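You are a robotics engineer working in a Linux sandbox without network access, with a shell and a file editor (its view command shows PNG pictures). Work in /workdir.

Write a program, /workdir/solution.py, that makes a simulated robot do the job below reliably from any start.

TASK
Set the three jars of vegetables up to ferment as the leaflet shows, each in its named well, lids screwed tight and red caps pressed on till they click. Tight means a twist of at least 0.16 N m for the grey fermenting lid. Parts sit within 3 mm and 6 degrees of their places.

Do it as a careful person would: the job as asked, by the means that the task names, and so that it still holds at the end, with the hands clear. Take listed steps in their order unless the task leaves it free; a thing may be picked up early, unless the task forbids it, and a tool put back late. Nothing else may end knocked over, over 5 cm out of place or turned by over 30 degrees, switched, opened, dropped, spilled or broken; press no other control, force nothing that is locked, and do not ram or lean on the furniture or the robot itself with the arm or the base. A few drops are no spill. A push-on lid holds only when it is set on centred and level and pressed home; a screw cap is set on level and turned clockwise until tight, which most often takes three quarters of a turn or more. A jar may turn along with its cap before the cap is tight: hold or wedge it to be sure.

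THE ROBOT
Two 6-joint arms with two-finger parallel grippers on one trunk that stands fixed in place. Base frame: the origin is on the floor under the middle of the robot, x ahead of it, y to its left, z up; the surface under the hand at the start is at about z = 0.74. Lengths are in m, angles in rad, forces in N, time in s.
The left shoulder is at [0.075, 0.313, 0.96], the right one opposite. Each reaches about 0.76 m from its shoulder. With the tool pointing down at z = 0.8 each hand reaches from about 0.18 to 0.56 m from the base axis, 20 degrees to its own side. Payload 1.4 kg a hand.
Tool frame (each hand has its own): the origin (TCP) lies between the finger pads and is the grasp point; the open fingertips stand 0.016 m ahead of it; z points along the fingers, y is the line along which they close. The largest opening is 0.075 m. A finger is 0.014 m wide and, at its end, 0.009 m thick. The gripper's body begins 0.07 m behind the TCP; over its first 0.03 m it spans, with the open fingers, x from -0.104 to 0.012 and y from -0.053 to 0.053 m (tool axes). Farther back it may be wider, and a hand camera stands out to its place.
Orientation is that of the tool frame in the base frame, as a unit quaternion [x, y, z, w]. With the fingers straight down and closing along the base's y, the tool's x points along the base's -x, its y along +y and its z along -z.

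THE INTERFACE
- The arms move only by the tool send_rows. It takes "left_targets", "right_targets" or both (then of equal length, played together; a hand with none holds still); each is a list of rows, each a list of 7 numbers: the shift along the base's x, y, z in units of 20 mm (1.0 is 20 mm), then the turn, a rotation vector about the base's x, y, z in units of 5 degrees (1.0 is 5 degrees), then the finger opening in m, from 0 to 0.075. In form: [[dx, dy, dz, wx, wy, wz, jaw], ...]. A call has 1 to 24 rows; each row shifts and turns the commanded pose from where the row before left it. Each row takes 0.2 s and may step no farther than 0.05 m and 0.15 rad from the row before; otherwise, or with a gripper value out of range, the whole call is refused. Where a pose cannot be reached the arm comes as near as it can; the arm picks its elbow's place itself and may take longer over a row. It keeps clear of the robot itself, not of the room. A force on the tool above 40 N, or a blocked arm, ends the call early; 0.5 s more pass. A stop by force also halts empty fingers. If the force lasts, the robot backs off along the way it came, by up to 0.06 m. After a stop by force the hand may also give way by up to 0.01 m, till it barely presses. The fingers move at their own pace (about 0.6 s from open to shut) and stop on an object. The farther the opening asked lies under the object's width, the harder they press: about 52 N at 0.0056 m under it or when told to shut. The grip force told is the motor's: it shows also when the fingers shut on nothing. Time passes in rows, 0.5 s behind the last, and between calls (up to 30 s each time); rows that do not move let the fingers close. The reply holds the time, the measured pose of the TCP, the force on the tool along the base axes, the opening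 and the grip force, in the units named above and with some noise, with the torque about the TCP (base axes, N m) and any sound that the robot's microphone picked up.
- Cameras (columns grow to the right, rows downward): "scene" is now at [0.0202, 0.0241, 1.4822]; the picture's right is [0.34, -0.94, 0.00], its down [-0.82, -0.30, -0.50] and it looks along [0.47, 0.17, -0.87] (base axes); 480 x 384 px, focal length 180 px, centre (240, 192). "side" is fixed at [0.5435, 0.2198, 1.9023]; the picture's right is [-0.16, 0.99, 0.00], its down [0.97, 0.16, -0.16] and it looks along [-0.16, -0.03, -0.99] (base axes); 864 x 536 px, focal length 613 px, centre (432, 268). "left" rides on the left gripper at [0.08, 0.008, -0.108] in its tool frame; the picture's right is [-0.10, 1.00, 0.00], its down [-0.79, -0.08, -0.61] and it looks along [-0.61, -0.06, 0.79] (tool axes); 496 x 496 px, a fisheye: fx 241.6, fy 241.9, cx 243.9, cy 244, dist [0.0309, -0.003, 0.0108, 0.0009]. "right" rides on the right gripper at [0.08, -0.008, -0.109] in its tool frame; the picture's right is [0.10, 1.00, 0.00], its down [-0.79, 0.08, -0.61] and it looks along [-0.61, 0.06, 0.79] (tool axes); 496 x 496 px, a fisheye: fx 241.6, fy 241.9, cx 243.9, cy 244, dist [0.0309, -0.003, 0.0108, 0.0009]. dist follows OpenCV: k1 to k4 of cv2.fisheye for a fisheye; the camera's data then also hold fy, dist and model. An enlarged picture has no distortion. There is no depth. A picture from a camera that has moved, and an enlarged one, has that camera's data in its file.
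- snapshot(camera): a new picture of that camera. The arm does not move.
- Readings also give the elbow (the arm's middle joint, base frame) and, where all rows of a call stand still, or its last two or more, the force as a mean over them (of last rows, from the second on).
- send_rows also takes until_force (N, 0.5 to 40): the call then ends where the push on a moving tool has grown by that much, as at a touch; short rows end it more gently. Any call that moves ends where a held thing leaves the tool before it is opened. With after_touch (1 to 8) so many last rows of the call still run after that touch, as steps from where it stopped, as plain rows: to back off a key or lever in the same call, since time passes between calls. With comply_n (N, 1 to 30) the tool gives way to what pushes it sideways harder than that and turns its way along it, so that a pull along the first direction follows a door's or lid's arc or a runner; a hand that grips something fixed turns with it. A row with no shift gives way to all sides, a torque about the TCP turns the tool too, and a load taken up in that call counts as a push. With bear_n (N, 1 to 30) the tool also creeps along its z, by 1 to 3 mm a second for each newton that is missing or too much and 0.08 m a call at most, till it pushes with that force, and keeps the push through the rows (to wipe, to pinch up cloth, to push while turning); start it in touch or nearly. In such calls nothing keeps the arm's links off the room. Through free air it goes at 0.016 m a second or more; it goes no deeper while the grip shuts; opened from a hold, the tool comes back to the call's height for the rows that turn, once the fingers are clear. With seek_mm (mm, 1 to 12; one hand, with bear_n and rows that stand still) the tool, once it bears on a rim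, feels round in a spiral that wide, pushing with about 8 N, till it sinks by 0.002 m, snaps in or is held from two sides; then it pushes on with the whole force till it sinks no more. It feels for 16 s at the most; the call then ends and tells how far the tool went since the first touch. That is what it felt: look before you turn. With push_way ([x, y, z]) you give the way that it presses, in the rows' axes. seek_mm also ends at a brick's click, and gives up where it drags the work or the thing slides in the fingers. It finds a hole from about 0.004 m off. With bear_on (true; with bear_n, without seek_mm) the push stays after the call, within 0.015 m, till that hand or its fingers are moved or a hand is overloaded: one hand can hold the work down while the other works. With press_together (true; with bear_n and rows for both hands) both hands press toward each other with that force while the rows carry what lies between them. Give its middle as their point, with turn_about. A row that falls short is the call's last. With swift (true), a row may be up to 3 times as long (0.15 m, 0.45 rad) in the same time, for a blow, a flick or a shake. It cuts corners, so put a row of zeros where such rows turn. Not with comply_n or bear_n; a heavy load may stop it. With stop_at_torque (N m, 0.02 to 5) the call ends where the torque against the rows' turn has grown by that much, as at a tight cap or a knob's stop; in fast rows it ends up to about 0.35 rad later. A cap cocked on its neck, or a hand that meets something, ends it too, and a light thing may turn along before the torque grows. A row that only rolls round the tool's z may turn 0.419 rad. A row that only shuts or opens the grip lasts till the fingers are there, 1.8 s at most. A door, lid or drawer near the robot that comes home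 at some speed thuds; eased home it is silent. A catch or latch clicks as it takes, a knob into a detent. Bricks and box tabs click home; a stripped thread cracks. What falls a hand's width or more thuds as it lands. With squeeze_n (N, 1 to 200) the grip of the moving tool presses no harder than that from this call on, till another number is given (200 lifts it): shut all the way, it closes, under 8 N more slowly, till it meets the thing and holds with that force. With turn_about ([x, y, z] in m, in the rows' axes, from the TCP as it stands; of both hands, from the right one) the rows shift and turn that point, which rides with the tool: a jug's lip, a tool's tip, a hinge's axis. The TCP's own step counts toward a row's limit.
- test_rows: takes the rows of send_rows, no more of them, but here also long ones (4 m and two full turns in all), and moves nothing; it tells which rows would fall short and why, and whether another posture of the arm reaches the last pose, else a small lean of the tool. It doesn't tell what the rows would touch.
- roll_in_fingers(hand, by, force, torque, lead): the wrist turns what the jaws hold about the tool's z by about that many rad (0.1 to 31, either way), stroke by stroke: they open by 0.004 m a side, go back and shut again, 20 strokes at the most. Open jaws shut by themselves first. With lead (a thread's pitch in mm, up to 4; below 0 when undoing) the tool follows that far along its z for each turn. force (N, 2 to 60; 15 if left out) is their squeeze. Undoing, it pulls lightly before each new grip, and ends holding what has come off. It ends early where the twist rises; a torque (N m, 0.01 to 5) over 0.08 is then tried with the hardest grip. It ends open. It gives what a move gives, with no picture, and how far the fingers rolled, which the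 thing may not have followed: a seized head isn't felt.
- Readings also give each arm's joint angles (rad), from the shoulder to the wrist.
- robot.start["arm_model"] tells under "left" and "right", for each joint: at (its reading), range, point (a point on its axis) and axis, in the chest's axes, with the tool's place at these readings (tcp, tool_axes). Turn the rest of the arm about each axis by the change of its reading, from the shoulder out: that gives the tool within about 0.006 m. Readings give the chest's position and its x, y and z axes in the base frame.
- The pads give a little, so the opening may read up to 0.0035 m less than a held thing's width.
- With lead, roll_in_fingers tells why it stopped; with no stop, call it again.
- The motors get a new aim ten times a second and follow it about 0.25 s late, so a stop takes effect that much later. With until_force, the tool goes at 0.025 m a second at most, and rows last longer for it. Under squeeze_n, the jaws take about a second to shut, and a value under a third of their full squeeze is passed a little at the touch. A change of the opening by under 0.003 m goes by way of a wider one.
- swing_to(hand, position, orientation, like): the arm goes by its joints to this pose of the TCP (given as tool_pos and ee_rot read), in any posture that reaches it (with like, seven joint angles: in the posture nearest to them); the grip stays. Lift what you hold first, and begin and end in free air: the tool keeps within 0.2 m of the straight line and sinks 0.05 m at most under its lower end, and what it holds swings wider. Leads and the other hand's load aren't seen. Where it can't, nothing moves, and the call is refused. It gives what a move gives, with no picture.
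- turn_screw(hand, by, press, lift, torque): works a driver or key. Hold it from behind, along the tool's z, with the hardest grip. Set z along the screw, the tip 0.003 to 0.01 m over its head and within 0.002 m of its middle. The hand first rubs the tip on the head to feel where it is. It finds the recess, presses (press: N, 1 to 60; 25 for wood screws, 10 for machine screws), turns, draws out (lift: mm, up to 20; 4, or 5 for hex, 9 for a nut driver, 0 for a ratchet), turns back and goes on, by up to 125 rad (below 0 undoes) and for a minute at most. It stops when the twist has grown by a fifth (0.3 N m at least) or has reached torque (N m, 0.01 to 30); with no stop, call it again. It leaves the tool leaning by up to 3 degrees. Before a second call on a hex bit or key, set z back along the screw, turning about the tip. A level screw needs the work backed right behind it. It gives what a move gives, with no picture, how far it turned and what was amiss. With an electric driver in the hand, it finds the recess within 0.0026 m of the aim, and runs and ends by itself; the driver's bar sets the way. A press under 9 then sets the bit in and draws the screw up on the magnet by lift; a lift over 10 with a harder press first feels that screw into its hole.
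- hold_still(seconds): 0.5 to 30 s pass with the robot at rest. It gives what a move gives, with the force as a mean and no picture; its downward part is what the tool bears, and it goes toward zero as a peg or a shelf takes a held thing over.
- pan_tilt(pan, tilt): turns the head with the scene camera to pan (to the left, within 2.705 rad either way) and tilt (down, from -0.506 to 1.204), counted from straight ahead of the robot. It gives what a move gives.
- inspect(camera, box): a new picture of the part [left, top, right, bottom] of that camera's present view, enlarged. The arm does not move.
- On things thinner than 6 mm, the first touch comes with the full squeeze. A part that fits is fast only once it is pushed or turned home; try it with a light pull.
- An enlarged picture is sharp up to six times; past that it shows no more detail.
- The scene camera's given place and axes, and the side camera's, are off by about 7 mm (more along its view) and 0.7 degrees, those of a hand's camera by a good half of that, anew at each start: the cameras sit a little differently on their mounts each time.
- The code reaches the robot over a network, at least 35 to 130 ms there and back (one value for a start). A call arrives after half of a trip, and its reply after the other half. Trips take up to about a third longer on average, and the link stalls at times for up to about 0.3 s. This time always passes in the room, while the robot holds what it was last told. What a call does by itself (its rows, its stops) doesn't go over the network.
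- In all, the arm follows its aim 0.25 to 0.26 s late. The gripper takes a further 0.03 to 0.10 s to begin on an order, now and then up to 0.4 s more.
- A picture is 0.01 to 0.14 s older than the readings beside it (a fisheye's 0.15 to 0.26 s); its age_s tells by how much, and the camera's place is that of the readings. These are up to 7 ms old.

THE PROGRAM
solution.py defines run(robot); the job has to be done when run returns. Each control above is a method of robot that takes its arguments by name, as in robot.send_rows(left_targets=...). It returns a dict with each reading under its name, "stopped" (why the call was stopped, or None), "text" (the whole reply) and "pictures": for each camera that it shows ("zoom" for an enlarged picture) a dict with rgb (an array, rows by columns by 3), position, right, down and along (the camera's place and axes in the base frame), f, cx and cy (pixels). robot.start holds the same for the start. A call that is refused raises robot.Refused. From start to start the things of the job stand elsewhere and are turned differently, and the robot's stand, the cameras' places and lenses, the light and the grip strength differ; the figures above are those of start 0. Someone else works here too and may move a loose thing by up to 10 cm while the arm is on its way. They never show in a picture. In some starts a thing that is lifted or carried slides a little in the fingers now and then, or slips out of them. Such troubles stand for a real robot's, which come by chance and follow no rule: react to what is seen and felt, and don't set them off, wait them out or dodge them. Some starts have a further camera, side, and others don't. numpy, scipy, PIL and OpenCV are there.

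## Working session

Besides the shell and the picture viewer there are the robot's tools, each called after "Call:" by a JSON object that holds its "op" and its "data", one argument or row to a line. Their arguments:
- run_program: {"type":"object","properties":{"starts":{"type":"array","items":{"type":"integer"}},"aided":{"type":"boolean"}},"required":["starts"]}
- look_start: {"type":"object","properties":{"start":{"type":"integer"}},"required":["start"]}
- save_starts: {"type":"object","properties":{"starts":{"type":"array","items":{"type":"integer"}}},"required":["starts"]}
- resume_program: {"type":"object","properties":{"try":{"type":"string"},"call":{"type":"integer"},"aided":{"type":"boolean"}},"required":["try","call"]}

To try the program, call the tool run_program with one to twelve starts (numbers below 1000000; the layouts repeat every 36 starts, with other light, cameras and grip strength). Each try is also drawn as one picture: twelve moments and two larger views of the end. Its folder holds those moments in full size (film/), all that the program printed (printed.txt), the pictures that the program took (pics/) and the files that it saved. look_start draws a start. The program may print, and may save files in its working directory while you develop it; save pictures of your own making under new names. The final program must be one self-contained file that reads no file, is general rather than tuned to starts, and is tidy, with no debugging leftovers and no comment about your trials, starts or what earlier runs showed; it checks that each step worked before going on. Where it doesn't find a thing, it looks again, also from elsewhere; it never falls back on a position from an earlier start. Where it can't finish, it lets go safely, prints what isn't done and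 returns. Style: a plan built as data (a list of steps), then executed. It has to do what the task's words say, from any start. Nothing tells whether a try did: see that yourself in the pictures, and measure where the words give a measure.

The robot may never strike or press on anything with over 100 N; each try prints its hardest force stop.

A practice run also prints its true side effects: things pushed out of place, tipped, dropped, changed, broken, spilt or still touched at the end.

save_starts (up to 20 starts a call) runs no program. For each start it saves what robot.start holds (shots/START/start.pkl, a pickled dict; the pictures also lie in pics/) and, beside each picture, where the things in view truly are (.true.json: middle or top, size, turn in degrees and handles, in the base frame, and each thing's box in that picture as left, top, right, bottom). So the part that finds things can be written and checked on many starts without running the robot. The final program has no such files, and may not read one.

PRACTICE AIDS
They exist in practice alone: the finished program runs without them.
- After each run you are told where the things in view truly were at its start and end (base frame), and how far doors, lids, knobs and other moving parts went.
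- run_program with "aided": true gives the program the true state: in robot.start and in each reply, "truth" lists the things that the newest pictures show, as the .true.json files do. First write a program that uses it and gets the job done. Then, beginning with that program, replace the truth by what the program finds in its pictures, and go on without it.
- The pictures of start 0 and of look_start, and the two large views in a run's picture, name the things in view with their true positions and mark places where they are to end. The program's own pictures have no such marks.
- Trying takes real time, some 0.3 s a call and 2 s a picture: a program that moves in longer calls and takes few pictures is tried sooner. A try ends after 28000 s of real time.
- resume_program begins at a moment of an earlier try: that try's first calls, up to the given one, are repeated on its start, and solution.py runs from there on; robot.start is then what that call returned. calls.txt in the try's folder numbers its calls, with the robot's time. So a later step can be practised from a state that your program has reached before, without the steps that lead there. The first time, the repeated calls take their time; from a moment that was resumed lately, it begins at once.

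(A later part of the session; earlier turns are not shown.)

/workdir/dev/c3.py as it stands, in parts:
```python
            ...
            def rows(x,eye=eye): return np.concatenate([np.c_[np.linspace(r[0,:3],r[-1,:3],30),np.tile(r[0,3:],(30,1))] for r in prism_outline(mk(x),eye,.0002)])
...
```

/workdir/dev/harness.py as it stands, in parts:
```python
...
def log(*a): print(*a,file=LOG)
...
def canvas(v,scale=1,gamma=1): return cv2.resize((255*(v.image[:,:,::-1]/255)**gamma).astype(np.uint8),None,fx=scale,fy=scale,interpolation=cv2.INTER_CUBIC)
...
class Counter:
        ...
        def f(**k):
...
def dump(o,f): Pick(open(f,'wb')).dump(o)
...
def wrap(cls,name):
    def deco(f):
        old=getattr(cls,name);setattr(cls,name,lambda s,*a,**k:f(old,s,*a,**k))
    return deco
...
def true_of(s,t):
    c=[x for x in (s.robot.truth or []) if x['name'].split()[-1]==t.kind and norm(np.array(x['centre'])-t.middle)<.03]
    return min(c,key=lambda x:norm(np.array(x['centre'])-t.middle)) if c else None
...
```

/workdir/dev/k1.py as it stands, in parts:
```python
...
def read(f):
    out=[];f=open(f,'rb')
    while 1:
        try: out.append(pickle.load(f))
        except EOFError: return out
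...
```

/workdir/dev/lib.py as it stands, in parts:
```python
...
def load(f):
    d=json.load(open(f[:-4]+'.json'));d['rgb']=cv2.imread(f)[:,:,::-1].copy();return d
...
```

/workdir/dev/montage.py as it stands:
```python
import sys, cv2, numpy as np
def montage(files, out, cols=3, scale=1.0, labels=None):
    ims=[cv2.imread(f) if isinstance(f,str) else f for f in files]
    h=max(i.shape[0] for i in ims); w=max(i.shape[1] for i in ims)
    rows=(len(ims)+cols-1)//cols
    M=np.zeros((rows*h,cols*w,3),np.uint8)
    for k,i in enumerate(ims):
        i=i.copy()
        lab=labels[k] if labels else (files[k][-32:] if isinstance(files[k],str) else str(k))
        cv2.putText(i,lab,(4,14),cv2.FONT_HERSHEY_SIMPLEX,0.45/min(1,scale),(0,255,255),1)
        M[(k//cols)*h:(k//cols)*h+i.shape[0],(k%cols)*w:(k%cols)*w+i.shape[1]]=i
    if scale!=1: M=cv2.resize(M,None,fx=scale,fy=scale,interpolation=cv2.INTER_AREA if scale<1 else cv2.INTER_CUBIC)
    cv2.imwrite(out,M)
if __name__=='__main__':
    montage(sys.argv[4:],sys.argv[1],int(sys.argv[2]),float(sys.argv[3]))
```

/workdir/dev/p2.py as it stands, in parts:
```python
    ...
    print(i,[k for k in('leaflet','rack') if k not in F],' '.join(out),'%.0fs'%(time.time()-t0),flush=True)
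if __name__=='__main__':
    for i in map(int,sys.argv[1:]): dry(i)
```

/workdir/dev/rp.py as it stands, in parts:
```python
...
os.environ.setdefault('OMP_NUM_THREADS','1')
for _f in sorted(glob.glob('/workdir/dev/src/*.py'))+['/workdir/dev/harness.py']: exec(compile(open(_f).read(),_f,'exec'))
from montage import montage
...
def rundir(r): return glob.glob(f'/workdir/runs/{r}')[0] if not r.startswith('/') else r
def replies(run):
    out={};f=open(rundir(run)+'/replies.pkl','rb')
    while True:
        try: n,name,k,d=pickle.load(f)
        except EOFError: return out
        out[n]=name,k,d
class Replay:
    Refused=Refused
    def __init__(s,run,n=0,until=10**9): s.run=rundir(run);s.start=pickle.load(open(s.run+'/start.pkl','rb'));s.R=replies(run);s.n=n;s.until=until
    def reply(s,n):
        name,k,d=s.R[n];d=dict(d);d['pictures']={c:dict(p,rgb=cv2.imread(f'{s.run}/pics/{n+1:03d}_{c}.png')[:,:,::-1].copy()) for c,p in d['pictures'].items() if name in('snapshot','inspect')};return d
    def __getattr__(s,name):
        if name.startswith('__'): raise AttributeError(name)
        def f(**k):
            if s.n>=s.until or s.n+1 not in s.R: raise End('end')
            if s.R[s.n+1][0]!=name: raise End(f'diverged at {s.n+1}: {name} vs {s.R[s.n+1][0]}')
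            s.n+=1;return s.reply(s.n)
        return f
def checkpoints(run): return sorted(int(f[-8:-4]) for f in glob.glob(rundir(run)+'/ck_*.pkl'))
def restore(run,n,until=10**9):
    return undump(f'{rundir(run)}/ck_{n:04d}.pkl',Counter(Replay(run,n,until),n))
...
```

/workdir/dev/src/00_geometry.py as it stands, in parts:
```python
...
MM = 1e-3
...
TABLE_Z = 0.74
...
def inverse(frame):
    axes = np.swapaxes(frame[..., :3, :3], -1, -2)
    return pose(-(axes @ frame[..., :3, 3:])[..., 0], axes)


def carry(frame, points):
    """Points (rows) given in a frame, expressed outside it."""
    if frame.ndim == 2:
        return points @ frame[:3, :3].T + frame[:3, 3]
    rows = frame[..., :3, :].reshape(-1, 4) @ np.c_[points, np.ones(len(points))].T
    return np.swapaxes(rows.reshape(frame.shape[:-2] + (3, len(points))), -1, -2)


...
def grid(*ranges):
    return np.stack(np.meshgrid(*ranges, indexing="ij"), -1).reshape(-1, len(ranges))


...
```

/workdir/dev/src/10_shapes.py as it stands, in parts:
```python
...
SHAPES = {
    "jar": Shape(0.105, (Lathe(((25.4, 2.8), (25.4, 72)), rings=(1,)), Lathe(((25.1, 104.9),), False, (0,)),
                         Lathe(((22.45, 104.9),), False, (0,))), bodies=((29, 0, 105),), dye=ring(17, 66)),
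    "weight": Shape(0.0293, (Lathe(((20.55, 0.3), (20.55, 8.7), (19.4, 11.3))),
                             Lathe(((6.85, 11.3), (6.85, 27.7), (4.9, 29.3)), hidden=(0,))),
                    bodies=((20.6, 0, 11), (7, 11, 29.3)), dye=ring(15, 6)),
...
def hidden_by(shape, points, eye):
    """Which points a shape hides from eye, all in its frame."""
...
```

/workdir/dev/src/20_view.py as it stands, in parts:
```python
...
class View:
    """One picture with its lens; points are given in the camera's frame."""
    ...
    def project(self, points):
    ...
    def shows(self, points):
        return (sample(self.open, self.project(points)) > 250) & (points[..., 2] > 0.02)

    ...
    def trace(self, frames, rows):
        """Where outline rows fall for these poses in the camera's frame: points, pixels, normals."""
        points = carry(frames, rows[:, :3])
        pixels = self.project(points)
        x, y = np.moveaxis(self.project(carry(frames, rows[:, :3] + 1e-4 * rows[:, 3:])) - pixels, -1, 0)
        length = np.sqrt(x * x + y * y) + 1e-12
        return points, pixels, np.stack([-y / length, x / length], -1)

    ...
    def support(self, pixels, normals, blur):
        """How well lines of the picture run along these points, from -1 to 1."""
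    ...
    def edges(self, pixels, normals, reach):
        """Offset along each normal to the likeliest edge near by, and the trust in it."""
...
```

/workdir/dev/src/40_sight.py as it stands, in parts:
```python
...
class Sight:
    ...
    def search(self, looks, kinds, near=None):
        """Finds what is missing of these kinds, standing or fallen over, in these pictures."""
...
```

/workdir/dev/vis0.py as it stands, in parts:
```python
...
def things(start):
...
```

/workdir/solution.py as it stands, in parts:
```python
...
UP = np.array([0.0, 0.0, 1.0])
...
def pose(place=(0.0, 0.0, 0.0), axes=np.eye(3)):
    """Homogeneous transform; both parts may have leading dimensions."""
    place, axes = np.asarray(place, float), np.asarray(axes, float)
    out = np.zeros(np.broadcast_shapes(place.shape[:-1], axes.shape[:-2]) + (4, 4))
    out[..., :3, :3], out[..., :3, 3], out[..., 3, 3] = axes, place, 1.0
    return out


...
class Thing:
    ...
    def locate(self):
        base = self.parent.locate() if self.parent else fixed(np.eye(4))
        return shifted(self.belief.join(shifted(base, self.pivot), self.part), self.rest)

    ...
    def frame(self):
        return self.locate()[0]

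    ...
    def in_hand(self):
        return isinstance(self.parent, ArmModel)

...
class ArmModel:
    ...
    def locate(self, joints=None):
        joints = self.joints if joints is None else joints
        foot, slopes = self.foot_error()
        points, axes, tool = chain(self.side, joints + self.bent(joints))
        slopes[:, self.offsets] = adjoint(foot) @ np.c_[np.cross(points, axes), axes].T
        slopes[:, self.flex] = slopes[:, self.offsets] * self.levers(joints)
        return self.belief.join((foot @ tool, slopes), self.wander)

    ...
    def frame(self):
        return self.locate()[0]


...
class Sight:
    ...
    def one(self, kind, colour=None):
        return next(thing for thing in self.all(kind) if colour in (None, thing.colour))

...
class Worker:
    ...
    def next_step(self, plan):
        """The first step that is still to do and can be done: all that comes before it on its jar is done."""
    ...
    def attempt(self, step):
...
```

```bash
cd /workdir/runs; awk '/STEP lid for the kraut  try 0/,/try 2 call/' 021_start1/log.txt | cut -c1-200 | head -90
```

```text
STEP lid for the kraut  try 0 call 194 cpu 67 wall 696
PICK lid left at[490.1 430.4 753.8] cost 0.05 tilt 15 short 0 spot None
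  drv 195 l n19 at[486.1 431.2 803.1] miss[-1.1 1.1 -0.1] F[-3.1 -0.9 0.1] Tz 0.04 w 75.0  
  look 196 sta:0.92 lid:0.97 flo:1.00 cap:1.00 
  look 197 lid:0.89[0.2 -0.0 -0.2]  lid-true[-1.7 -13.5 -0.3] lean 0.1/0
  drv 198 l n7 at[486.6 430.5 761.5] miss[-0.9 0.3 -0.1] F[-3.2 -0.6 1.4] Tz -0.01 w 75.0  
  look 199 lid:0.83[0.8 -0.6 -0.4]  lid-true[-1.7 -13.4 -0.3] lean 0.1/0
  drv 200 l n1 at[487.9 430.9 760.0] miss[0.2 0.9 0.6] F[-2.3 -0.5 2.0] Tz -0.01 w 75.0  
  grip 201 (0.0,) -> 58.3 f 54.8 moved[0.3 1.1 0.2]
  drv 202 l n5 at[489.1 432.0 784.9] miss[0.8 -0.1 -0.4] F[-0.1 0.3 -1.5] Tz -0.02 w 58.3  
  drv 203 l n19 at[364.8 354.1 901.2] miss[1.4 0.1 0.5] F[-0.3 -0.3 2.1] Tz -0.03 w 58.3  
  look 204 sta:0.80 lid:0.91 wei:0.60 wei:0.87 wei:0.74 flo:0.99 cap:0.86 lid:0.85 jar:0.63 jar:0.76 wel:0.83 wel:0.93 jar:0.88 wel:0.81 
  look 205 jar:0.71[-2.0 0.5 1.3] lid:0.95[0.5 0.1 -0.2]  jar-true[-4.5 -10.5 0.9] lean 0.1/0 lid*-true[-2.8 -9.8 -1.1] lean 0.6/0
  drv 206 l n6 at[361.4 354.2 880.2] miss[-0.1 0.4 0.7] F[-1.3 -0.4 1.2] Tz 0.01 w 58.3  
  look 207 jar:0.83[-2.1 0.6 1.8] lid:0.90[0.2 0.0 -0.1]  jar-true[-4.7 -10.5 1.0] lean 0.1/0 lid*-true[-2.6 -9.7 -2.0] lean 0.4/0
  drv 208 l n1 at[359.7 353.1 880.5] miss[-1.3 -0.8 0.9] F[2.2 1.2 -0.9] Tz 0.02 w 58.3  
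  drv 209 l n1 at[360.9 354.0 879.5] miss[-0.2 0.1 -0.3] F[-2.1 -0.8 -0.3] Tz 0.02 w 58.3  
  drv 210 l n3 at[365.5 355.2 871.1] miss[3.6 1.4 2.5] F[-1.7 -1.2 11.8] Tz -0.02 w 58.3 p0  foot 850.8 true 371 366 868 9 4 jar 372 366 804 66 4
  drv 211 l n3 at[361.5 354.6 877.9] miss[0.3 0.8 -1.8] F[1.9 0.9 -0.6] Tz -0.03 w 58.3  
  look 212 jar:0.80[-0.6 -0.1 1.2] lid:0.93[1.1 0.2 0.2]  jar-true[-4.7 -10.5 1.0] lean 0.1/0 lid*-true[-1.5 -9.9 -2.4] lean 5.4/5
  drv 213 l n8 at[362.1 354.0 880.0] miss[0.3 0.1 -0.2] F[-2.6 -1.0 -0.5] Tz -0.06 w 58.3  
  drv 214 l n3 at[365.3 354.8 872.7] miss[2.6 0.9 3.9] F[-1.3 -0.7 9.9] Tz 0.01 w 58.3 p0  foot 852.2 true 370 365 869 9 0 jar 372 365 803 66 2
  drv 215 l n3 at[361.4 353.8 880.4] miss[-0.6 -0.1 0.4] F[2.6 -1.4 0.1] Tz -0.03 w 58.3  
  look 216 jar:none lid:0.91[0.0 -0.0 0.2]  jar-true[-5.7 -10.5 1.0] lean 0.1/0 lid*-true[-2.4 -9.8 -1.1] lean 0.4/1
  drv 217 l n3 at[363.4 353.6 871.8] miss[0.7 -0.5 3.1] F[-3.3 -0.6 10.8] Tz -0.03 w 58.3 p0  foot 851.4 true 367 364 868 9 2 jar 371 365 803 66 1
  drv 218 l n3 at[360.0 353.2 879.4] miss[-2.1 -0.8 -0.5] F[2.7 1.0 0.4] Tz -0.02 w 58.3  
  look 219 jar:none lid:0.90[0.6 0.1 0.1]  jar-true[-5.7 -10.5 1.0] lean 0.1/0 lid*-true[-2.3 -10.5 -1.0] lean 3.0/3
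  drv 220 l n6 at[364.2 352.9 880.5] miss[1.6 -1.1 0.5] F[-2.0 -0.1 -0.1] Tz -0.02 w 58.3  
  drv 221 l n1 at[364.0 353.8 881.1] miss[1.4 -0.2 1.2] F[0.0 0.1 -1.3] Tz -0.02 w 58.3  
  drv 222 l n1 at[362.3 354.4 879.5] miss[-0.4 0.3 -0.4] F[0.1 -0.5 0.2] Tz 0.02 w 58.3  
  drv 223 l n3 at[362.0 353.7 873.1] miss[-1.4 -0.5 4.1] F[-2.9 -0.8 9.5] Tz -0.02 w 58.3 p0  foot 852.6 true 366 363 869 9 0 jar 370 365 803 66 0
  drv 224 l n4 at[364.2 353.8 880.3] miss[1.6 -0.2 0.4] F[2.4 0.3 0.2] Tz -0.03 w 58.3  
  look 225 jar:none lid:0.87[0.3 0.0 0.2]  jar-true[-5.7 -10.5 1.0] lean 0.1/0 lid*-true[-2.2 -9.6 -1.1] lean 1.4/2
  drv 226 l n3 at[361.7 354.2 879.2] miss[-1.1 0.1 -0.7] F[-2.4 -1.0 -1.1] Tz 0.01 w 58.3  
  drv 227 l n1 at[363.0 353.8 879.8] miss[0.2 -0.2 -0.0] F[-0.3 -0.3 -0.2] Tz 0.01 w 58.3  
  drv 228 l n3 at[362.2 353.5 872.4] miss[-1.3 -0.7 3.6] F[-1.9 -1.8 10.4] Tz -0.01 w 58.3 p0  foot 852.1 true 366 364 869 9 1 jar 370 365 803 66 0
TROUBLE Hindered('the lid does not go onto the jar') at ['fit:2001', 'lower_in:1888']
STEP lid for the kraut (recover) try 1 call 228 cpu 79 wall 847
  grip 229 (0.0,) -> 58.3 f 55.0 moved[0.0 0.0 0.0]
  drv 230 l n8 at[361.2 352.4 916.2] miss[-0.8 -1.1 -1.4] F[0.7 0.1 -1.3] Tz 0.04 w 58.3  
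STEP lid for the kraut  try 1 call 230 cpu 79 wall 861
  drv 231 l n6 at[361.7 352.2 941.3] miss[0.5 -0.2 0.0] F[-0.3 0.4 -1.8] Tz -0.02 w 58.3  
  drv 232 l n16 at[365.8 354.0 901.9] miss[1.5 1.4 0.9] F[-1.2 -0.3 -1.2] Tz -0.01 w 58.3  
  look 233 sta:0.97 lid:0.91 wei:0.87 wei:0.57 cap:0.93 flo:0.96 jar:0.75 jar:0.54 wel:0.79 
  look 234 jar:0.56[0.8 -0.1 -0.8] lid:0.83[0.0 0.2 0.4]  jar-true[-5.6 -10.6 1.0] lean 0.1/0 lid*-true[-3.2 -9.9 -0.5] lean 1.0/3
  drv 235 l n6 at[366.2 352.9 879.6] miss[1.8 -0.1 -0.2] F[-0.7 -0.3 1.7] Tz -0.01 w 58.3  
  look 236 jar:none lid:0.82[-0.0 0.1 0.3]  jar-true[-5.6 -10.6 1.0] lean 0.1/0 lid*-true[-3.5 -10.2 -0.8] lean 0.2/2
  drv 237 l n1 at[364.1 353.5 879.5] miss[-0.3 0.4 -0.2] F[2.8 0.0 -1.6] Tz 0.03 w 58.3  
  drv 238 l n3 at[369.5 351.5 873.5] miss[4.4 -1.6 5.2] F[-1.4 0.3 12.6] Tz 0.02 w 58.3 p0  foot 853.2 true 374 363 869 84 1 jar 374 364 804 66 4
  drv 239 l n4 at[362.1 352.5 879.9] miss[-2.3 -0.7 0.2] F[0.1 0.6 -0.5] Tz -0.02 w 58.3  
  look 240 jar:none lid:0.82[0.0 0.1 0.1]  jar-true[-5.6 -10.6 1.0] lean 0.1/0 lid*-true[-3.7 -10.8 0.5] lean 0.4/2
  drv 241 l n1 at[363.2 352.3 878.9] miss[-1.2 -0.9 -0.9] F[-2.3 -0.8 -1.1] Tz 0.04 w 58.3  
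  drv 242 l n1 at[363.4 352.8 879.4] miss[-1.0 -0.4 -0.3] F[0.5 0.1 -1.1] Tz 0.00 w 58.3  
  drv 243 l n1 at[363.7 352.6 879.4] miss[-0.7 -0.6 -0.3] F[-0.4 -1.3 -0.5] Tz -0.02 w 58.3  
  drv 244 l n3 at[370.0 352.9 871.9] miss[4.8 -0.1 3.7] F[-1.1 -0.5 1.3] Tz -0.01 w 58.3 p0  foot 851.7 true 374 364 867 84 1 jar 372 364 803 67 2
  drv 245 l n2 at[365.4 353.7 867.8] miss[0.3 -0.0 -0.9] F[1.5 0.2 -0.2] Tz 0.01 w 58.3 p0  foot 847.6 true 369 365 862 85 1 jar 369 365 802 67 0
  drv 246 l n7 at[365.5 352.4 866.6] miss[1.1 -0.9 1.0] F[1.5 1.1 2.0] Tz 0.00 w 58.3 p0  foot 846.4 true 369 365 860 85 1 jar 369 366 803 67 1
  drv 247 l n3 at[365.1 352.6 865.9] miss[-0.4 0.2 -0.7] F[-0.8 1.0 5.1] Tz 0.02 w 58.3 p8  foot 845.7 true 369 365 860 85 1 jar 369 366 803 67 1
TROUBLE Hindered('there is no room to turn the lid') at ['fit:2002', 'drive_home:1936', 'screw_down:1898', 'stroke:1487']
STEP lid for the kraut (recover) try 2 call 247 cpu 83 wall 948
```

```bash
cd /workdir/dev; R=../runs/021_start1; python montage.py /tmp/m.png 3 1.0 $R/pics/205_left.png $R/pics/206_zoom.png $R/pics/208_zoom.png $R/ov/0204.jpg $R/ov/0205.jpg $R/ov/0207.jpg
```

```text
(no output)
```

View /tmp/m.png

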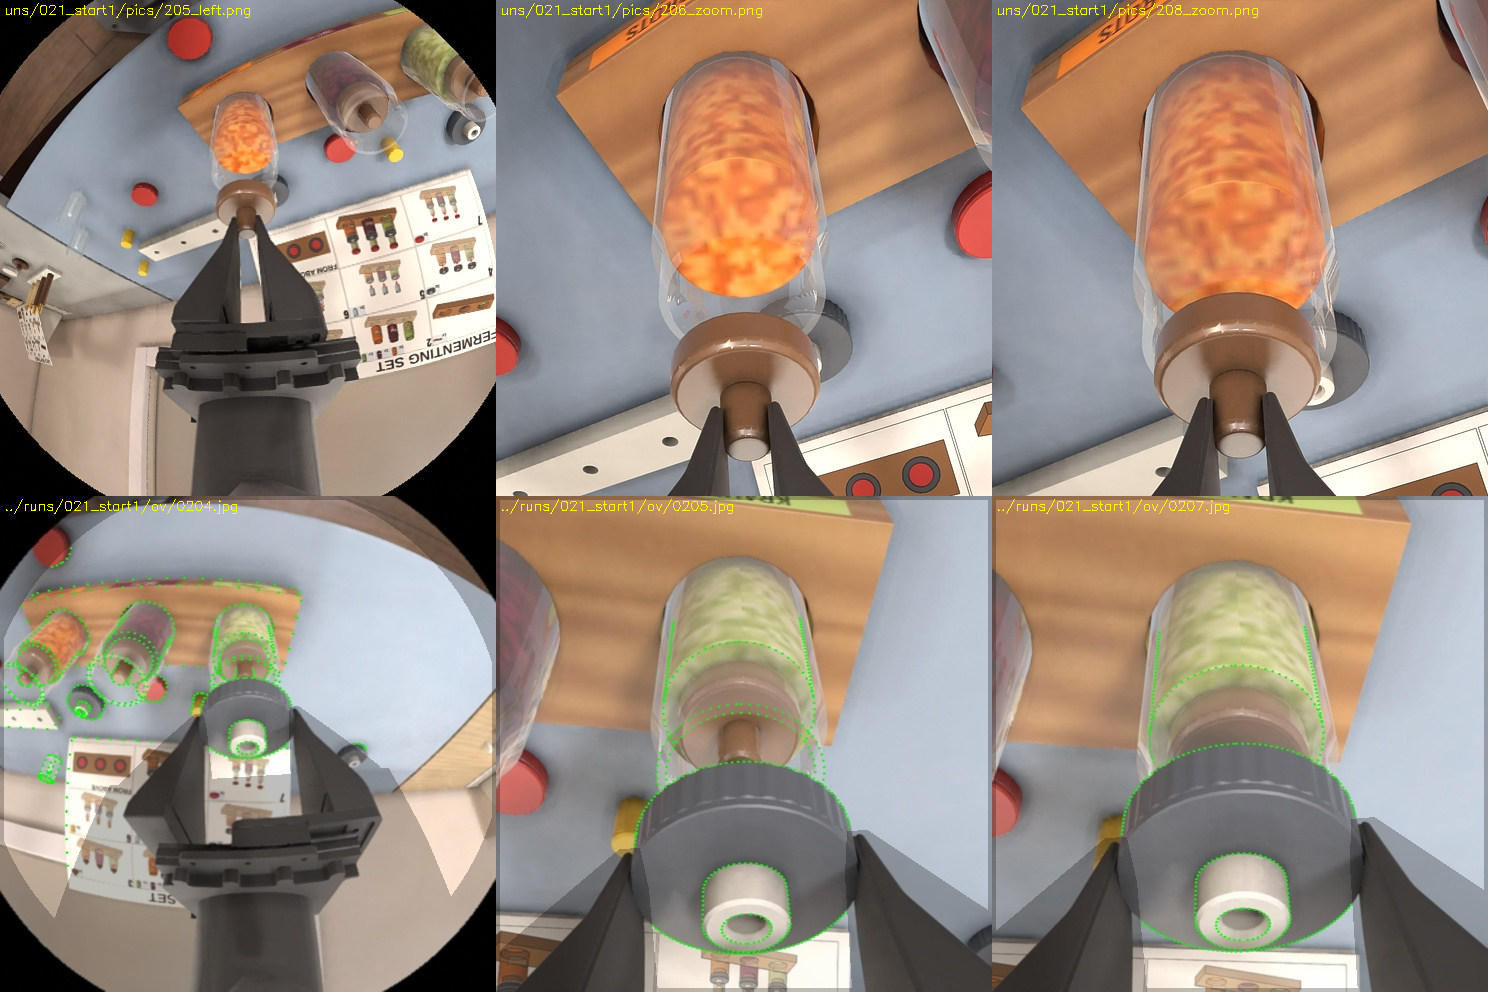

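```bash
cd /workdir/dev; cat > st1.py <<'EOF'
import glob,re,sys,numpy as np,collections
np.set_printoptions(precision=1,suppress=True)
D=collections.defaultdict(list)
for d in sorted(g for a in sys.argv[1:] for g in glob.glob(f'/workdir/runs/{a}_start*')):
    k=0;side='l'
    for l in open(d+'/log.txt'):
        if l.startswith('STEP'): k=0
        m=re.match(r'  drv \d+ (\w)',l)
        if m: side=m[1]
        m=re.search(r' (\w+)-true\[(.*?)\].* (\w+)\*-true\[(.*?)\]',l)
        if m:
            k+=1
            if k==2: D[m[1],m[3]].append(np.array(m[2].split(),float)-np.array(m[4].split(),float))
for k,v in D.items():
    v=np.array(v);print(k,len(v),'mean',v.mean(0),'sd',v.std(0),'max',np.hypot(v[:,0],v[:,1]).max().round(1))
    if '-v' in sys.argv or k[0]=='jar': print('   x',np.sort(v[:,0]))
EOF
python st1.py 020 021; ls ../runs/021_start1/pics | sed -n 9,40p | tr '\n' ' '; head -30 ../runs/021_start1/calls.txt | tr '\n' ';'
```

```text
('jar', 'wei') 34 mean [-1.7  0.6  1.5] sd [0.8 1.1 0.7] max 4.0
   x [-3.6 -3.1 -2.9 -2.8 -2.7 -2.5 -2.2 -2.2 -2.1 -2.1 -1.9 -1.8 -1.8 -1.8
 -1.8 -1.8 -1.8 -1.7 -1.7 -1.7 -1.7 -1.7 -1.5 -1.5 -1.5 -1.2 -1.2 -1.2
 -1.1 -0.8 -0.8 -0.8 -0.3  0.5]
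('jar', 'lid') 20 mean [-1.7  0.2  1.5] sd [0.7 0.8 0.9] max 2.9
   x [-2.8 -2.5 -2.5 -2.5 -2.3 -2.2 -2.2 -2.1 -2.1 -1.8 -1.5 -1.4 -1.4 -1.4
 -1.3 -1.2 -1.2 -0.9 -0.6 -0.5]
('lid', 'air') 16 mean [-0.3 -0.1  0.1] sd [0.9 0.7 0.4] max 3.4
('air', 'flo') 22 mean [-0.7 -0.   1. ] sd [0.6 0.7 0.9] max 2.4
('air', 'cap') 8 mean [-0.2  0.3  0.5] sd [0.4 0.7 0.4] max 1.4
006_scene.json 006_scene.png 007_zoom.json 007_zoom.png 008_zoom.json 008_zoom.png 009_zoom.json 009_zoom.png 010_zoom.json 010_zoom.png 011_zoom.json 011_zoom.png 012_zoom.json 012_zoom.png 013_zoom.json 013_zoom.png 016_zoom.json 016_zoom.png 017_left.json 017_left.png 019_left.json 019_left.png 020_zoom.json 020_zoom.png 024_zoom.json 024_zoom.png 031_left.json 031_left.png 034_left.json 034_left.png 035_zoom.json 035_zoom.png 1 4.4 s send_rows;2 8.4 s send_rows;3 9.8 s pan_tilt;4 10.9 s hold_still;5 11.0 s snapshot;6 11.2 s inspect;7 13.5 s inspect;8 13.7 s inspect;9 13.9 s inspect;10 14.1 s inspect;11 14.2 s inspect;12 14.4 s inspect;13 40.3 s send_rows;14 40.4 s inspect;15 40.7 s snapshot;16 44.5 s send_rows;17 44.7 s snapshot;18 45.8 s inspect;19 47.4 s send_rows;20 50.1 s send_rows;21 50.2 s inspect;22 52.2 s send_rows;23 54.1 s send_rows;24 60.0 s send_rows;25 61.0 s send_rows;26 61.2 s snapshot;27 65.5 s send_rows;28 65.6 s snapshot;29 66.7 s inspect;30 69.0 s send_rows;
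```

```bash
cd /workdir/dev; python - <<'EOF'
s=open('rp.py').read()
s=s.replace("s.R=replies(run);s.n=n;s.until=until","s.R=replies(run);s.n=n;s.until=until;s.files=picfiles(run,s.R)")
s=s.replace("cv2.imread(f'{s.run}/pics/{n+1:03d}_{c}.png')","cv2.imread(s.files[n])")
s=s.replace("class Replay:","""def picfiles(run,R=None):
    R=R or replies(run);fs=sorted((f for f in glob.glob(rundir(run)+'/pics/*.png') if '/000_' not in f),key=lambda f:int(f.split('/')[-1].split('_')[0]))
    ns=[n for n in R if R[n][0] in('snapshot','inspect')];assert len(fs)==len(ns),(len(fs),len(ns));return dict(zip(ns,fs))
class Replay:""")
s=s.replace("for _f in sorted(glob.glob('/workdir/dev/src/*.py'))+['/workdir/dev/harness.py']:","for _f in [os.environ['CODE']] if 'CODE' in os.environ else sorted(glob.glob('/workdir/dev/src/*.py'))+['/workdir/dev/harness.py']:")
open('rp.py','w').write(s)
EOF
cat > j1.py <<'EOF'
# collect jar looks with the true jar pose in the camera frame (through the held thing)
from rp import *
import rp
out=[]
@wrap(Sight,'observe')
def _(old,s,look,things):
    v=old(s,look,things)
    if len(things)==2 and things[0].kind=='jar' and things[1].in_hand() and v.get(things[1]):
        j,h=things;a,b=true_of(s,j),true_of(s,h)
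        if a and b and a['tilt']==0 and h.frame[2,3]>j.frame[2,3]+.1:
            F=pose(h.middle+np.array(a['centre'])-b['centre']-.0525*UP);cam=look.locate()[0];F[2,3]+=.0005
            out.append(dict(run=RUN,n=s.robot.n,col=j.colour,held=h.kind,file=s.robot.robot.files[s.robot.n],pic=s.robot.robot.R[s.robot.n][2]['pictures']['zoom'],cam=cam,jar=F,est=j.frame,heldF=h.frame,open=np.packbits(look.view.open>0),well=j.parent.frame,stand=S_.one('stand').frame))
    return v
rp.LOG=open(os.devnull,'w')
for RUN in sys.argv[2:]:
    cks=checkpoints(RUN);L=open(rundir(RUN)+'/log.txt').read().split('\n')
    for l in L:
        if l.startswith(('STEP weight','STEP lid')) and 'try 0' in l:
            n=int(l.split('call ')[1].split()[0]);W,plan=restore(RUN,n,n+19);S_=W.sight
            try: W.attempt(W.next_step(plan))
            except End as e:
                if str(e)!='end': print(RUN,n,e)
    print(RUN,len(out),flush=True)
pickle.dump(out,open(sys.argv[1],'wb'))
EOF
export CODE=/workdir/runs/021_start1/solution.py; (python j1.py /tmp/ja.pkl 021_start1 021_start3 021_start5 021_start6 &  python j1.py /tmp/jb.pkl 021_start7 021_start9 021_start12 021_start15; wait)
```

```text
lid for the beet: the left arm did not get where it should
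lid for the carrot: the left arm did not get where it should
021_start1 9
021_start7 10
021_start3 20
021_start9 18
021_start5 31
lid for the carrot: the lid is not between the fingers
021_start12 26
021_start6 39
021_start15 36
```

```bash
cd /workdir/dev; unset CODE; cat > j2.py <<'EOF'
from rp import *
D=pickle.load(open('/tmp/ja.pkl','rb'))+pickle.load(open('/tmp/jb.pkl','rb'))
def view(d):
    v=View(dict(d['pic'],rgb=cv2.imread(d['file'])[:,:,::-1].copy()));v.open=np.unpackbits(d['open'])[:v.open.size].reshape(v.open.shape)*np.uint8(255);return v
if __name__=='__main__':
  ims=[]
  for held in('weight','lid'):
    R=np.arange(18,32.1,.25);Z=np.arange(0,112,.5);maps={k:[] for k in('near','far','side')}
    for d in D:
        if d['held']!=held: continue
        v=view(d);T=inverse(d['cam'])@d['jar'];eye=inverse(T)[:3,3];f=np.arctan2(eye[1],eye[0]);away=np.hypot(*eye[:2])
        G=grid(R,Z)*MM;hl=inverse(d['heldF'])@d['jar'];he=(inverse(d['heldF'])@d['cam'])[:3,3]
        for k,angs in(('near',np.radians(np.arange(-45,46,6))),('far',np.pi+np.radians(np.arange(-60,61,8))),('side',None)):
            if angs is None: a=f+np.arccos(G[:,:1]/away)*[1,-1];tan=np.broadcast_to(UP,a.shape+(3,))
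            else: a=f+angs+0*G[:,:1];tan=np.stack([-np.sin(a),np.cos(a),0*a],-1)
            P=np.stack([G[:,:1]*np.cos(a),G[:,:1]*np.sin(a),G[:,1:]+0*a],-1);rows=np.concatenate([P,tan],-1).reshape(-1,6)
            pts,px,nr=v.trace(T,rows);ok=v.shows(pts)&~hidden_by(SHAPES[held],carry(hl,rows[:,:3]),he)
            s=(v.support(px,nr,.5)*ok).reshape(len(G),-1).sum(1);maps[k].append((s,ok.reshape(len(G),-1).sum(1)))
    for k,m in maps.items():
        m=np.array(m).sum(0);m=(m[0]/np.maximum(m[1],20)).reshape(len(R),len(Z)).T[::-1]
        im=cv2.resize(cv2.applyColorMap((m.clip(0,.8)/.8*255).astype(np.uint8),cv2.COLORMAP_VIRIDIS),None,fx=4,fy=4,interpolation=cv2.INTER_NEAREST)
        for z in range(0,111,10): y=int((len(Z)-1-z*2)*4+2);cv2.line(im,(0,y),(8,y),(255,255,255));cv2.putText(im,str(z),(10,y+4),0,.35,(255,255,255))
        for r in range(20,32,2): x=int((r-18)*16+2);cv2.line(im,(x,0),(x,im.shape[0]),(200,200,200) if r%10==0 else (90,90,90));cv2.putText(im,str(r),(x-6,10),0,.35,(255,255,255))
        cv2.putText(im,held+' '+k,(60,30),0,.5,(0,255,255));ims.append(im)
  cv2.imwrite('/tmp/m.png',np.hstack(ims))
EOF
python j2.py
```

```text
(no output)
```

View /tmp/m.png

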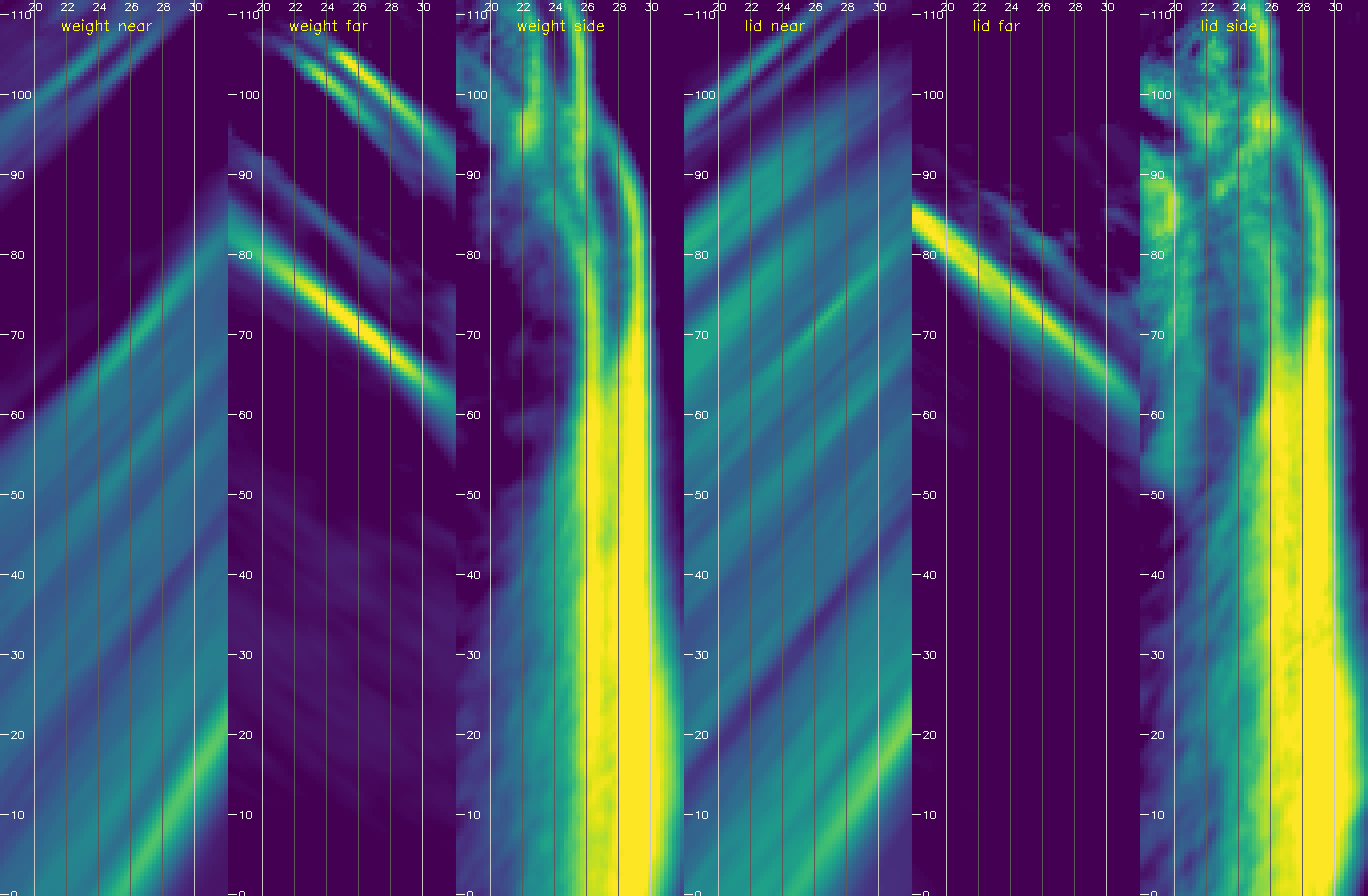

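```bash
cd /workdir/dev; cat > j3.py <<'EOF'
from j2 import *
parts={'cont side':(26.2,None,(30,65)),'glass side':(29,None,(35,82)),'cont far':(26.2,71,'far'),'cont near':(26.2,71,'near'),'out far':(25.5,104,'far'),'out near':(25.5,104,'near'),'out side':(25.5,104,'side'),'in far':(22.8,104,'far'),'in near':(22.8,104,'near'),'in side':(22.8,104,'side'),'well near':(30.2,17.7,'near')}
res={}
for d in D:
    v=view(d);hl=inverse(d['heldF']);he=(inverse(d['heldF'])@d['cam'])[:3,3]
    for k,(r,z,w) in parts.items():
        J=d['jar'] if k[:4]!='well' else d['well'];T=inverse(d['cam'])@J;eye=inverse(T)[:3,3];f=np.arctan2(eye[1],eye[0]);away=np.hypot(*eye[:2])
        if z is None: zz=np.repeat(np.linspace(*w,20),2)*MM;a=f+np.arccos(r*MM/away)*np.tile([1,-1],20);tan=UP+0*a[:,None]
        else: a=f+np.radians({'near':np.arange(-45,46,3),'far':180+np.arange(-50,51,3),'side':np.r_[70:110:3,-110:-70:3]}[w]);zz=z*MM+0*a;tan=np.c_[-np.sin(a),np.cos(a),0*a]
        out=np.c_[np.cos(a),np.sin(a),0*a];rows=np.c_[r*MM*out+zz[:,None]*UP,tan]
        pts,px,nr=v.trace(T,rows);ok=v.shows(pts)&~hidden_by(SHAPES[d['held']],carry(hl@J,rows[:,:3]),he)
        if ok.sum()<12: continue
        off,tr=v.edges(px,nr,2.5);per=((v.project(carry(T,rows[:,:3]+MM*out))-px)*nr).sum(1)
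        m=(off/per)[ok];res.setdefault((k,d['held']),[]).append((np.median(m),np.median(abs(m-np.median(m))),tr[ok].mean(),d['col']=='beet'))
for k in sorted(res): a=np.array(res[k]);print(k,len(a),'dr %.2f sd %.2f  mad %.2f trust %.2f'%(np.median(a[:,0]),a[:,0].std(),a[:,1].mean(),a[:,2].mean()),' beet %.2f'%np.median(a[a[:,3]>0,0]))
print('jar-well z',np.mean([(inverse(d['well'])@d['jar'])[:3,3] for d in D],0)*1e3,np.std([(inverse(d['well'])@d['jar'])[:3,3] for d in D],0)*1e3)
EOF
python j3.py 2>&1 | grep -v Warn
```

```text
('cont far', 'lid') 3 dr 0.19 sd 0.06  mad 0.47 trust 0.97  beet 0.32
('cont far', 'weight') 21 dr -0.39 sd 0.38  mad 0.11 trust 0.98  beet -0.33
('cont near', 'lid') 28 dr -0.04 sd 0.29  mad 0.19 trust 0.85  beet 0.00
('cont near', 'weight') 47 dr 0.31 sd 0.39  mad 0.23 trust 0.76  beet 0.07
('cont side', 'lid') 28 dr 0.15 sd 0.30  mad 0.16 trust 0.97  beet 0.19
('cont side', 'weight') 47 dr 0.15 sd 0.21  mad 0.17 trust 0.96  beet 0.11
('glass side', 'lid') 28 dr 0.08 sd 0.27  mad 0.24 trust 0.99  beet -0.14
('glass side', 'weight') 47 dr 0.17 sd 0.29  mad 0.17 trust 0.98  beet 0.11
('in near', 'lid') 13 dr -0.33 sd 0.50  mad 0.13 trust 0.80  beet -0.49
('in near', 'weight') 47 dr 0.16 sd 0.55  mad 0.26 trust 0.74  beet 0.18
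('in side', 'lid') 10 dr -0.00 sd 0.38  mad 0.25 trust 0.92  beet 0.15
('in side', 'weight') 47 dr 0.05 sd 0.21  mad 0.25 trust 0.89  beet 0.07
('out near', 'lid') 13 dr -0.30 sd 0.40  mad 0.17 trust 0.62  beet -0.27
('out near', 'weight') 47 dr 0.22 sd 0.44  mad 0.20 trust 0.70  beet 0.12
('out side', 'lid') 12 dr 0.08 sd 0.30  mad 0.26 trust 0.97  beet 0.08
('out side', 'weight') 47 dr 0.13 sd 0.27  mad 0.22 trust 0.96  beet 0.16
('well near', 'lid') 28 dr 0.18 sd 0.34  mad 0.18 trust 0.97  beet 0.41
('well near', 'weight') 47 dr 0.20 sd 0.34  mad 0.15 trust 0.96  beet 0.18
jar-well z [ 0.8572  0.0311 -0.4731] [1.0502 1.0265 0.6424]
```

```bash
cd /workdir/dev; R=../runs/021_start8; head -48 $R/log.txt | cut -c1-170; python montage.py /tmp/m.png 3 1.0 $(ls $R/pics/*zoom.png | head -7 | tail -6) $R/ov/0012.jpg $R/ov/0016.jpg $R/ov/0017.jpg
```

```text
STEP look round  try 0 call 0 cpu 1 wall 1
  drv 1 l n16 at[100.3 622.7 1020.1] miss[0.3 2.7 0.1] F[-0.2 -1.8 -1.9] Tz -0.02 w 75.0  
  drv 2 r n23 at[97.0 -619.4 1021.1] miss[-3.0 0.6 1.1] F[0.2 0.3 -0.5] Tz -0.04 w 75.0  
  look 6  
  FOUND leaflet [536.9 170.8 872.5] lean 0 share 0.96 None
  FOUND stand [307.4 151.0 753.9] lean 0 share 0.97 [-5.6 -6.0 -0.1]
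  FOUND rack [474.0 -151.3 748.5] lean 0 share 1.00 None
  look 12 rac:1.00 
  look 12 sta:0.99[1.2 0.1 -2.9] rac:0.99 wel:1.00 wel:1.00 
  look 12 lea:0.96 sta:0.97 wel:1.00 wel:1.00 wel:1.00 
  look 12 rac:1.00 
  look 12 lea:0.98 rac:0.99 
  look 12 lea:0.98 
  FOUND jar [286.5 52.6 797.3] lean 90 share 0.58 None
  FOUND cap [244.0 -176.6 746.0] lean 0 share 0.98 None
  FOUND cap [473.9 6.5 746.0] lean 0 share 1.00 [-7.1 -8.5 -0.0]
  FOUND cap [409.2 99.5 746.0] lean 0 share 1.00 None
  FOUND float [378.8 -267.6 755.0] lean 0 share 1.00 [-5.2 -9.6 -0.0]
  FOUND float [334.4 -49.0 755.0] lean 0 share 0.99 [-6.6 -9.0 -0.0]
  FOUND float [305.1 -377.1 755.0] lean 0 share 0.97 [-4.9 -11.1 0.0]
  FOUND lid [335.8 -156.0 753.9] lean 0 share 0.96 [-6.2 -9.0 -0.1]
  FOUND lid [439.6 224.8 753.8] lean 0 share 0.93 [-7.4 -8.2 -0.2]
  FOUND lid [570.0 -98.2 753.8] lean 0 share 0.92 None
  FOUND airlock [476.1 130.2 774.0] lean 0 share 0.93 [-6.9 -7.8 0.0]
  FOUND airlock [561.3 -302.4 774.0] lean 0 share 0.87 [-4.7 -9.4 0.0]
  FOUND airlock [635.0 -182.0 774.1] lean 0 share 0.80 [-6.0 -8.0 0.1]
  SURVEY missing ['jar', 'jar', 'weight', 'weight', 'weight']
  drv 14 r n25 at[283.2 27.0 932.8] miss[-2.7 1.4 -0.4] F[-1.4 -2.7 -0.7] Tz 0.03 w 75.0  
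  look 16 sta:0.89 flo:0.90 cap:0.99 cap:0.99 lid:0.83 lid:0.92 jar:MISS wel:0.99 wel:1.00 wel:0.99 
  drv 19 r n26 at[101.9 -623.3 1019.8] miss[-1.5 -2.0 -0.4] F[0.7 -0.9 -0.5] Tz -0.02 w 75.0  
  drv 21 l n25 at[287.5 -31.2 932.9] miss[-1.3 -2.2 -0.3] F[0.8 -0.6 1.1] Tz 0.02 w 75.0  
  look 23 sta:0.99[-1.0 -1.2 -4.4] flo:0.97 cap:1.00 lid:0.90 cap:1.00 cap:0.99 flo:0.97 lid:0.84 jar:MISS wel:1.00 air:0.73 
  drv 25 l n20 at[263.3 227.1 933.1] miss[-0.5 1.7 0.0] F[1.8 -0.1 0.5] Tz 0.01 w 75.0  
  look 26 sta:0.95[3.8 4.9 -2.0] lid:0.94 cap:0.88 flo:0.84 cap:0.94 wel:1.00 wel:1.00 jar:MISS air:0.59 
  drv 29 l n29 at[100.3 601.4 1016.7] miss[-0.3 -2.9 -1.1] F[-0.6 -2.8 -0.6] Tz 0.02 w 75.0  
  drv 31 r n27 at[270.5 -229.3 933.5] miss[-1.8 -1.5 0.4] F[2.1 0.6 1.9] Tz 0.00 w 75.0  
  look 32 cap:0.97[2.1 3.5 -7.2] flo:0.97 lid:0.84 flo:0.97 flo:1.00 jar:MISS wel:0.90 
  drv 34 r n7 at[272.4 -345.9 932.9] miss[-0.3 1.2 -0.1] F[0.5 1.2 0.6] Tz -0.03 w 75.0  
  look 35 flo:0.99 cap:0.97 flo:0.99 lid:0.86 flo:1.00 air:0.74 
  drv 38 r n24 at[90.6 -629.5 1023.5] miss[-1.9 -1.9 -2.1] F[-0.5 1.7 -2.1] Tz 0.00 w 75.0  
  drv 40 l n25 at[499.7 107.1 922.8] miss[0.5 -0.5 1.7] F[-2.2 1.3 -0.9] Tz -0.00 w 75.0  
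  look 41 cap:0.94 cap:0.95 lid:0.79 flo:0.66 air:0.83 
  drv 43 l n14 at[511.2 -18.0 920.7] miss[0.6 -0.7 -0.3] F[-4.8 3.8 -1.3] Tz 0.04 w 75.0  
  look 44 cap:0.90 lid:0.91 lid:0.95 flo:0.94 air:0.82 air:0.86 
  drv 46 l n11 at[521.9 222.6 932.5] miss[-0.9 0.6 -0.7] F[0.9 -0.7 -0.9] Tz -0.01 w 75.0  
  look 47 lid:0.77 cap:0.93 cap:0.97 lid:0.77 air:0.86 
  drv 50 l n24 at[103.1 600.4 1017.3] miss[-0.3 -1.5 0.0] F[0.9 1.6 0.8] Tz -0.02 w 75.0  
  drv 52 r n27 at[528.0 -216.5 933.0] miss[-5.0 4.4 -0.2] F[-5.2 -0.9 -1.3] Tz -0.00 w 75.0  [ WARN:0@0.049] global loadsave.cpp:275 findDecoder imread_('../runs/021_start8/ov/0017.jpg'): can't open/read file: check file path/integrity
Traceback (most recent call last):
  File "/workdir/dev/montage.py", line 15, in <module>
    montage(sys.argv[4:],sys.argv[1],int(sys.argv[2]),float(sys.argv[3]))
    ~~~~~~~^^^^^^^^^^^^^^^^^^^^^^^^^^^^^^^^^^^^^^^^^^^^^^^^^^^^^^^^^^^^^^
  File "/workdir/dev/montage.py", line 4, in montage
    h=max(i.shape[0] for i in ims); w=max(i.shape[1] for i in ims)
  File "/workdir/dev/montage.py", line 4, in <genexpr>
    h=max(i.shape[0] for i in ims); w=max(i.shape[1] for i in ims)
          ^^^^^^^
AttributeError: 'NoneType' object has no attribute 'shape'
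```

View /tmp/m.png

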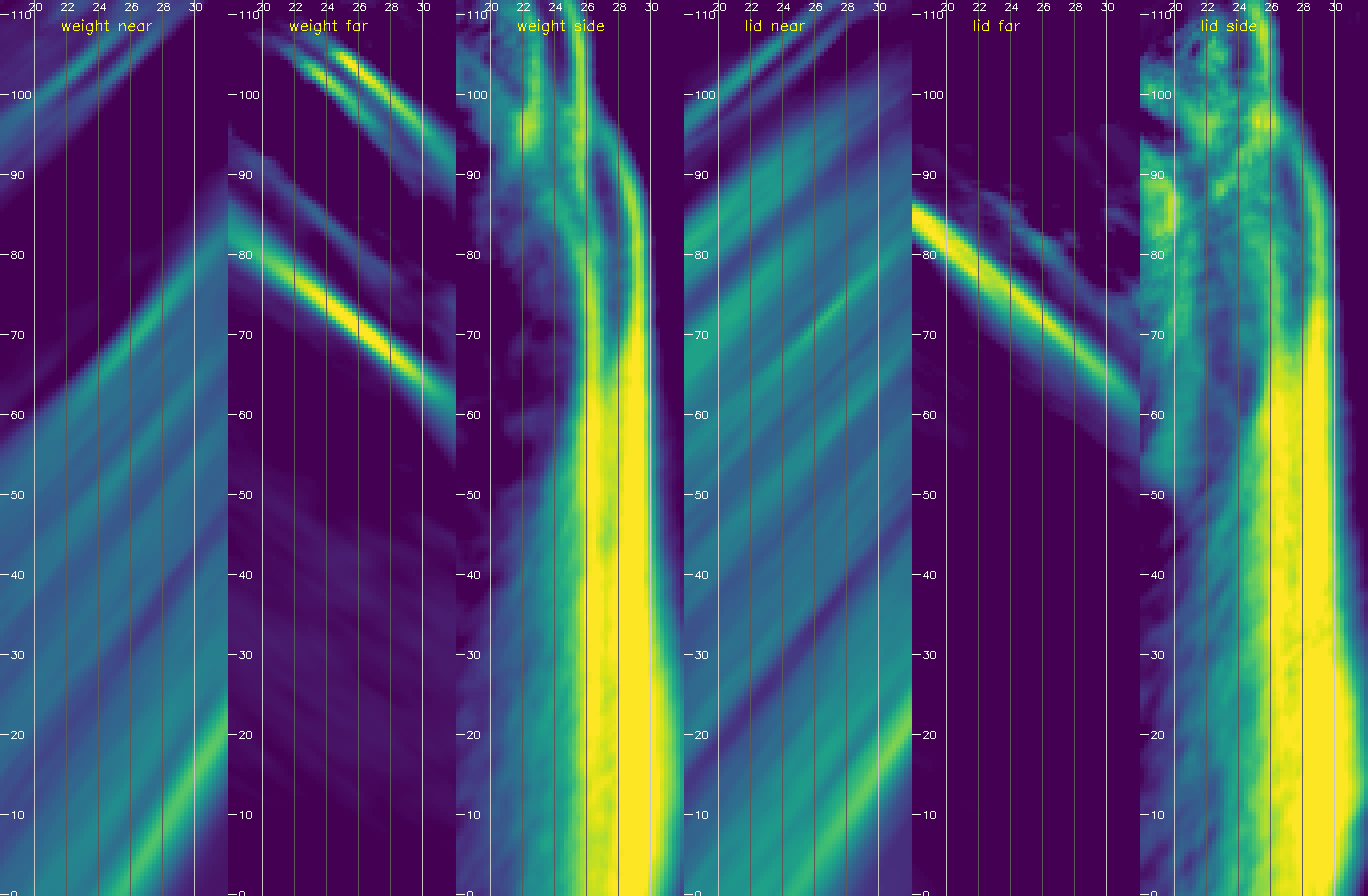

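```bash
cd /workdir/dev; cat > q2.py <<'EOF'
from rp import *
ims=[]
for run in sorted(glob.glob('/workdir/runs/02[01]_start*')):
    W,_=restore(run,checkpoints(run)[1]);R=W.robot.robot;n=min(n for n in R.R if R.R[n][0]=='snapshot');v=View(R.reply(n)['pictures']['scene']);T=W.sight.table
    im=canvas(v);px=v.project(carry(inverse(v.told),np.c_[T,[TABLE_Z]*4]));cv2.polylines(im,[px.round().astype(np.int32)],True,(0,255,0));cv2.putText(im,run[-8:],(100,130),0,.5,(0,255,255));ims.append(im[110:290,90:420])
    print(run[-11:],norm(T[1]-T[0]).round(3),norm(T[2]-T[1]).round(3),T.mean(0).round(3))
cv2.imwrite('/tmp/m.png',np.vstack([np.hstack(ims[i:i+4]) for i in range(0,12,4)]))
EOF
python q2.py
```

```text
/020_start0 0.551 1.171 [0.524 0.213]
/020_start2 0.545 1.163 [0.473 0.201]
/021_start1 0.544 1.162 [0.513 0.254]
021_start12 0.502 1.162 [0.553 0.16 ]
021_start15 0.544 1.151 [0.571 0.26 ]
/021_start3 0.477 1.158 [0.434 0.125]
/021_start4 0.545 1.157 [0.532 0.153]
/021_start5 0.529 1.153 [0.456 0.222]
/021_start6 0.503 1.164 [0.56  0.215]
/021_start7 0.532 1.149 [0.551 0.096]
/021_start8 0.522 0.698 [ 0.449 -0.069]
/021_start9 0.547 1.172 [0.625 0.107]
```

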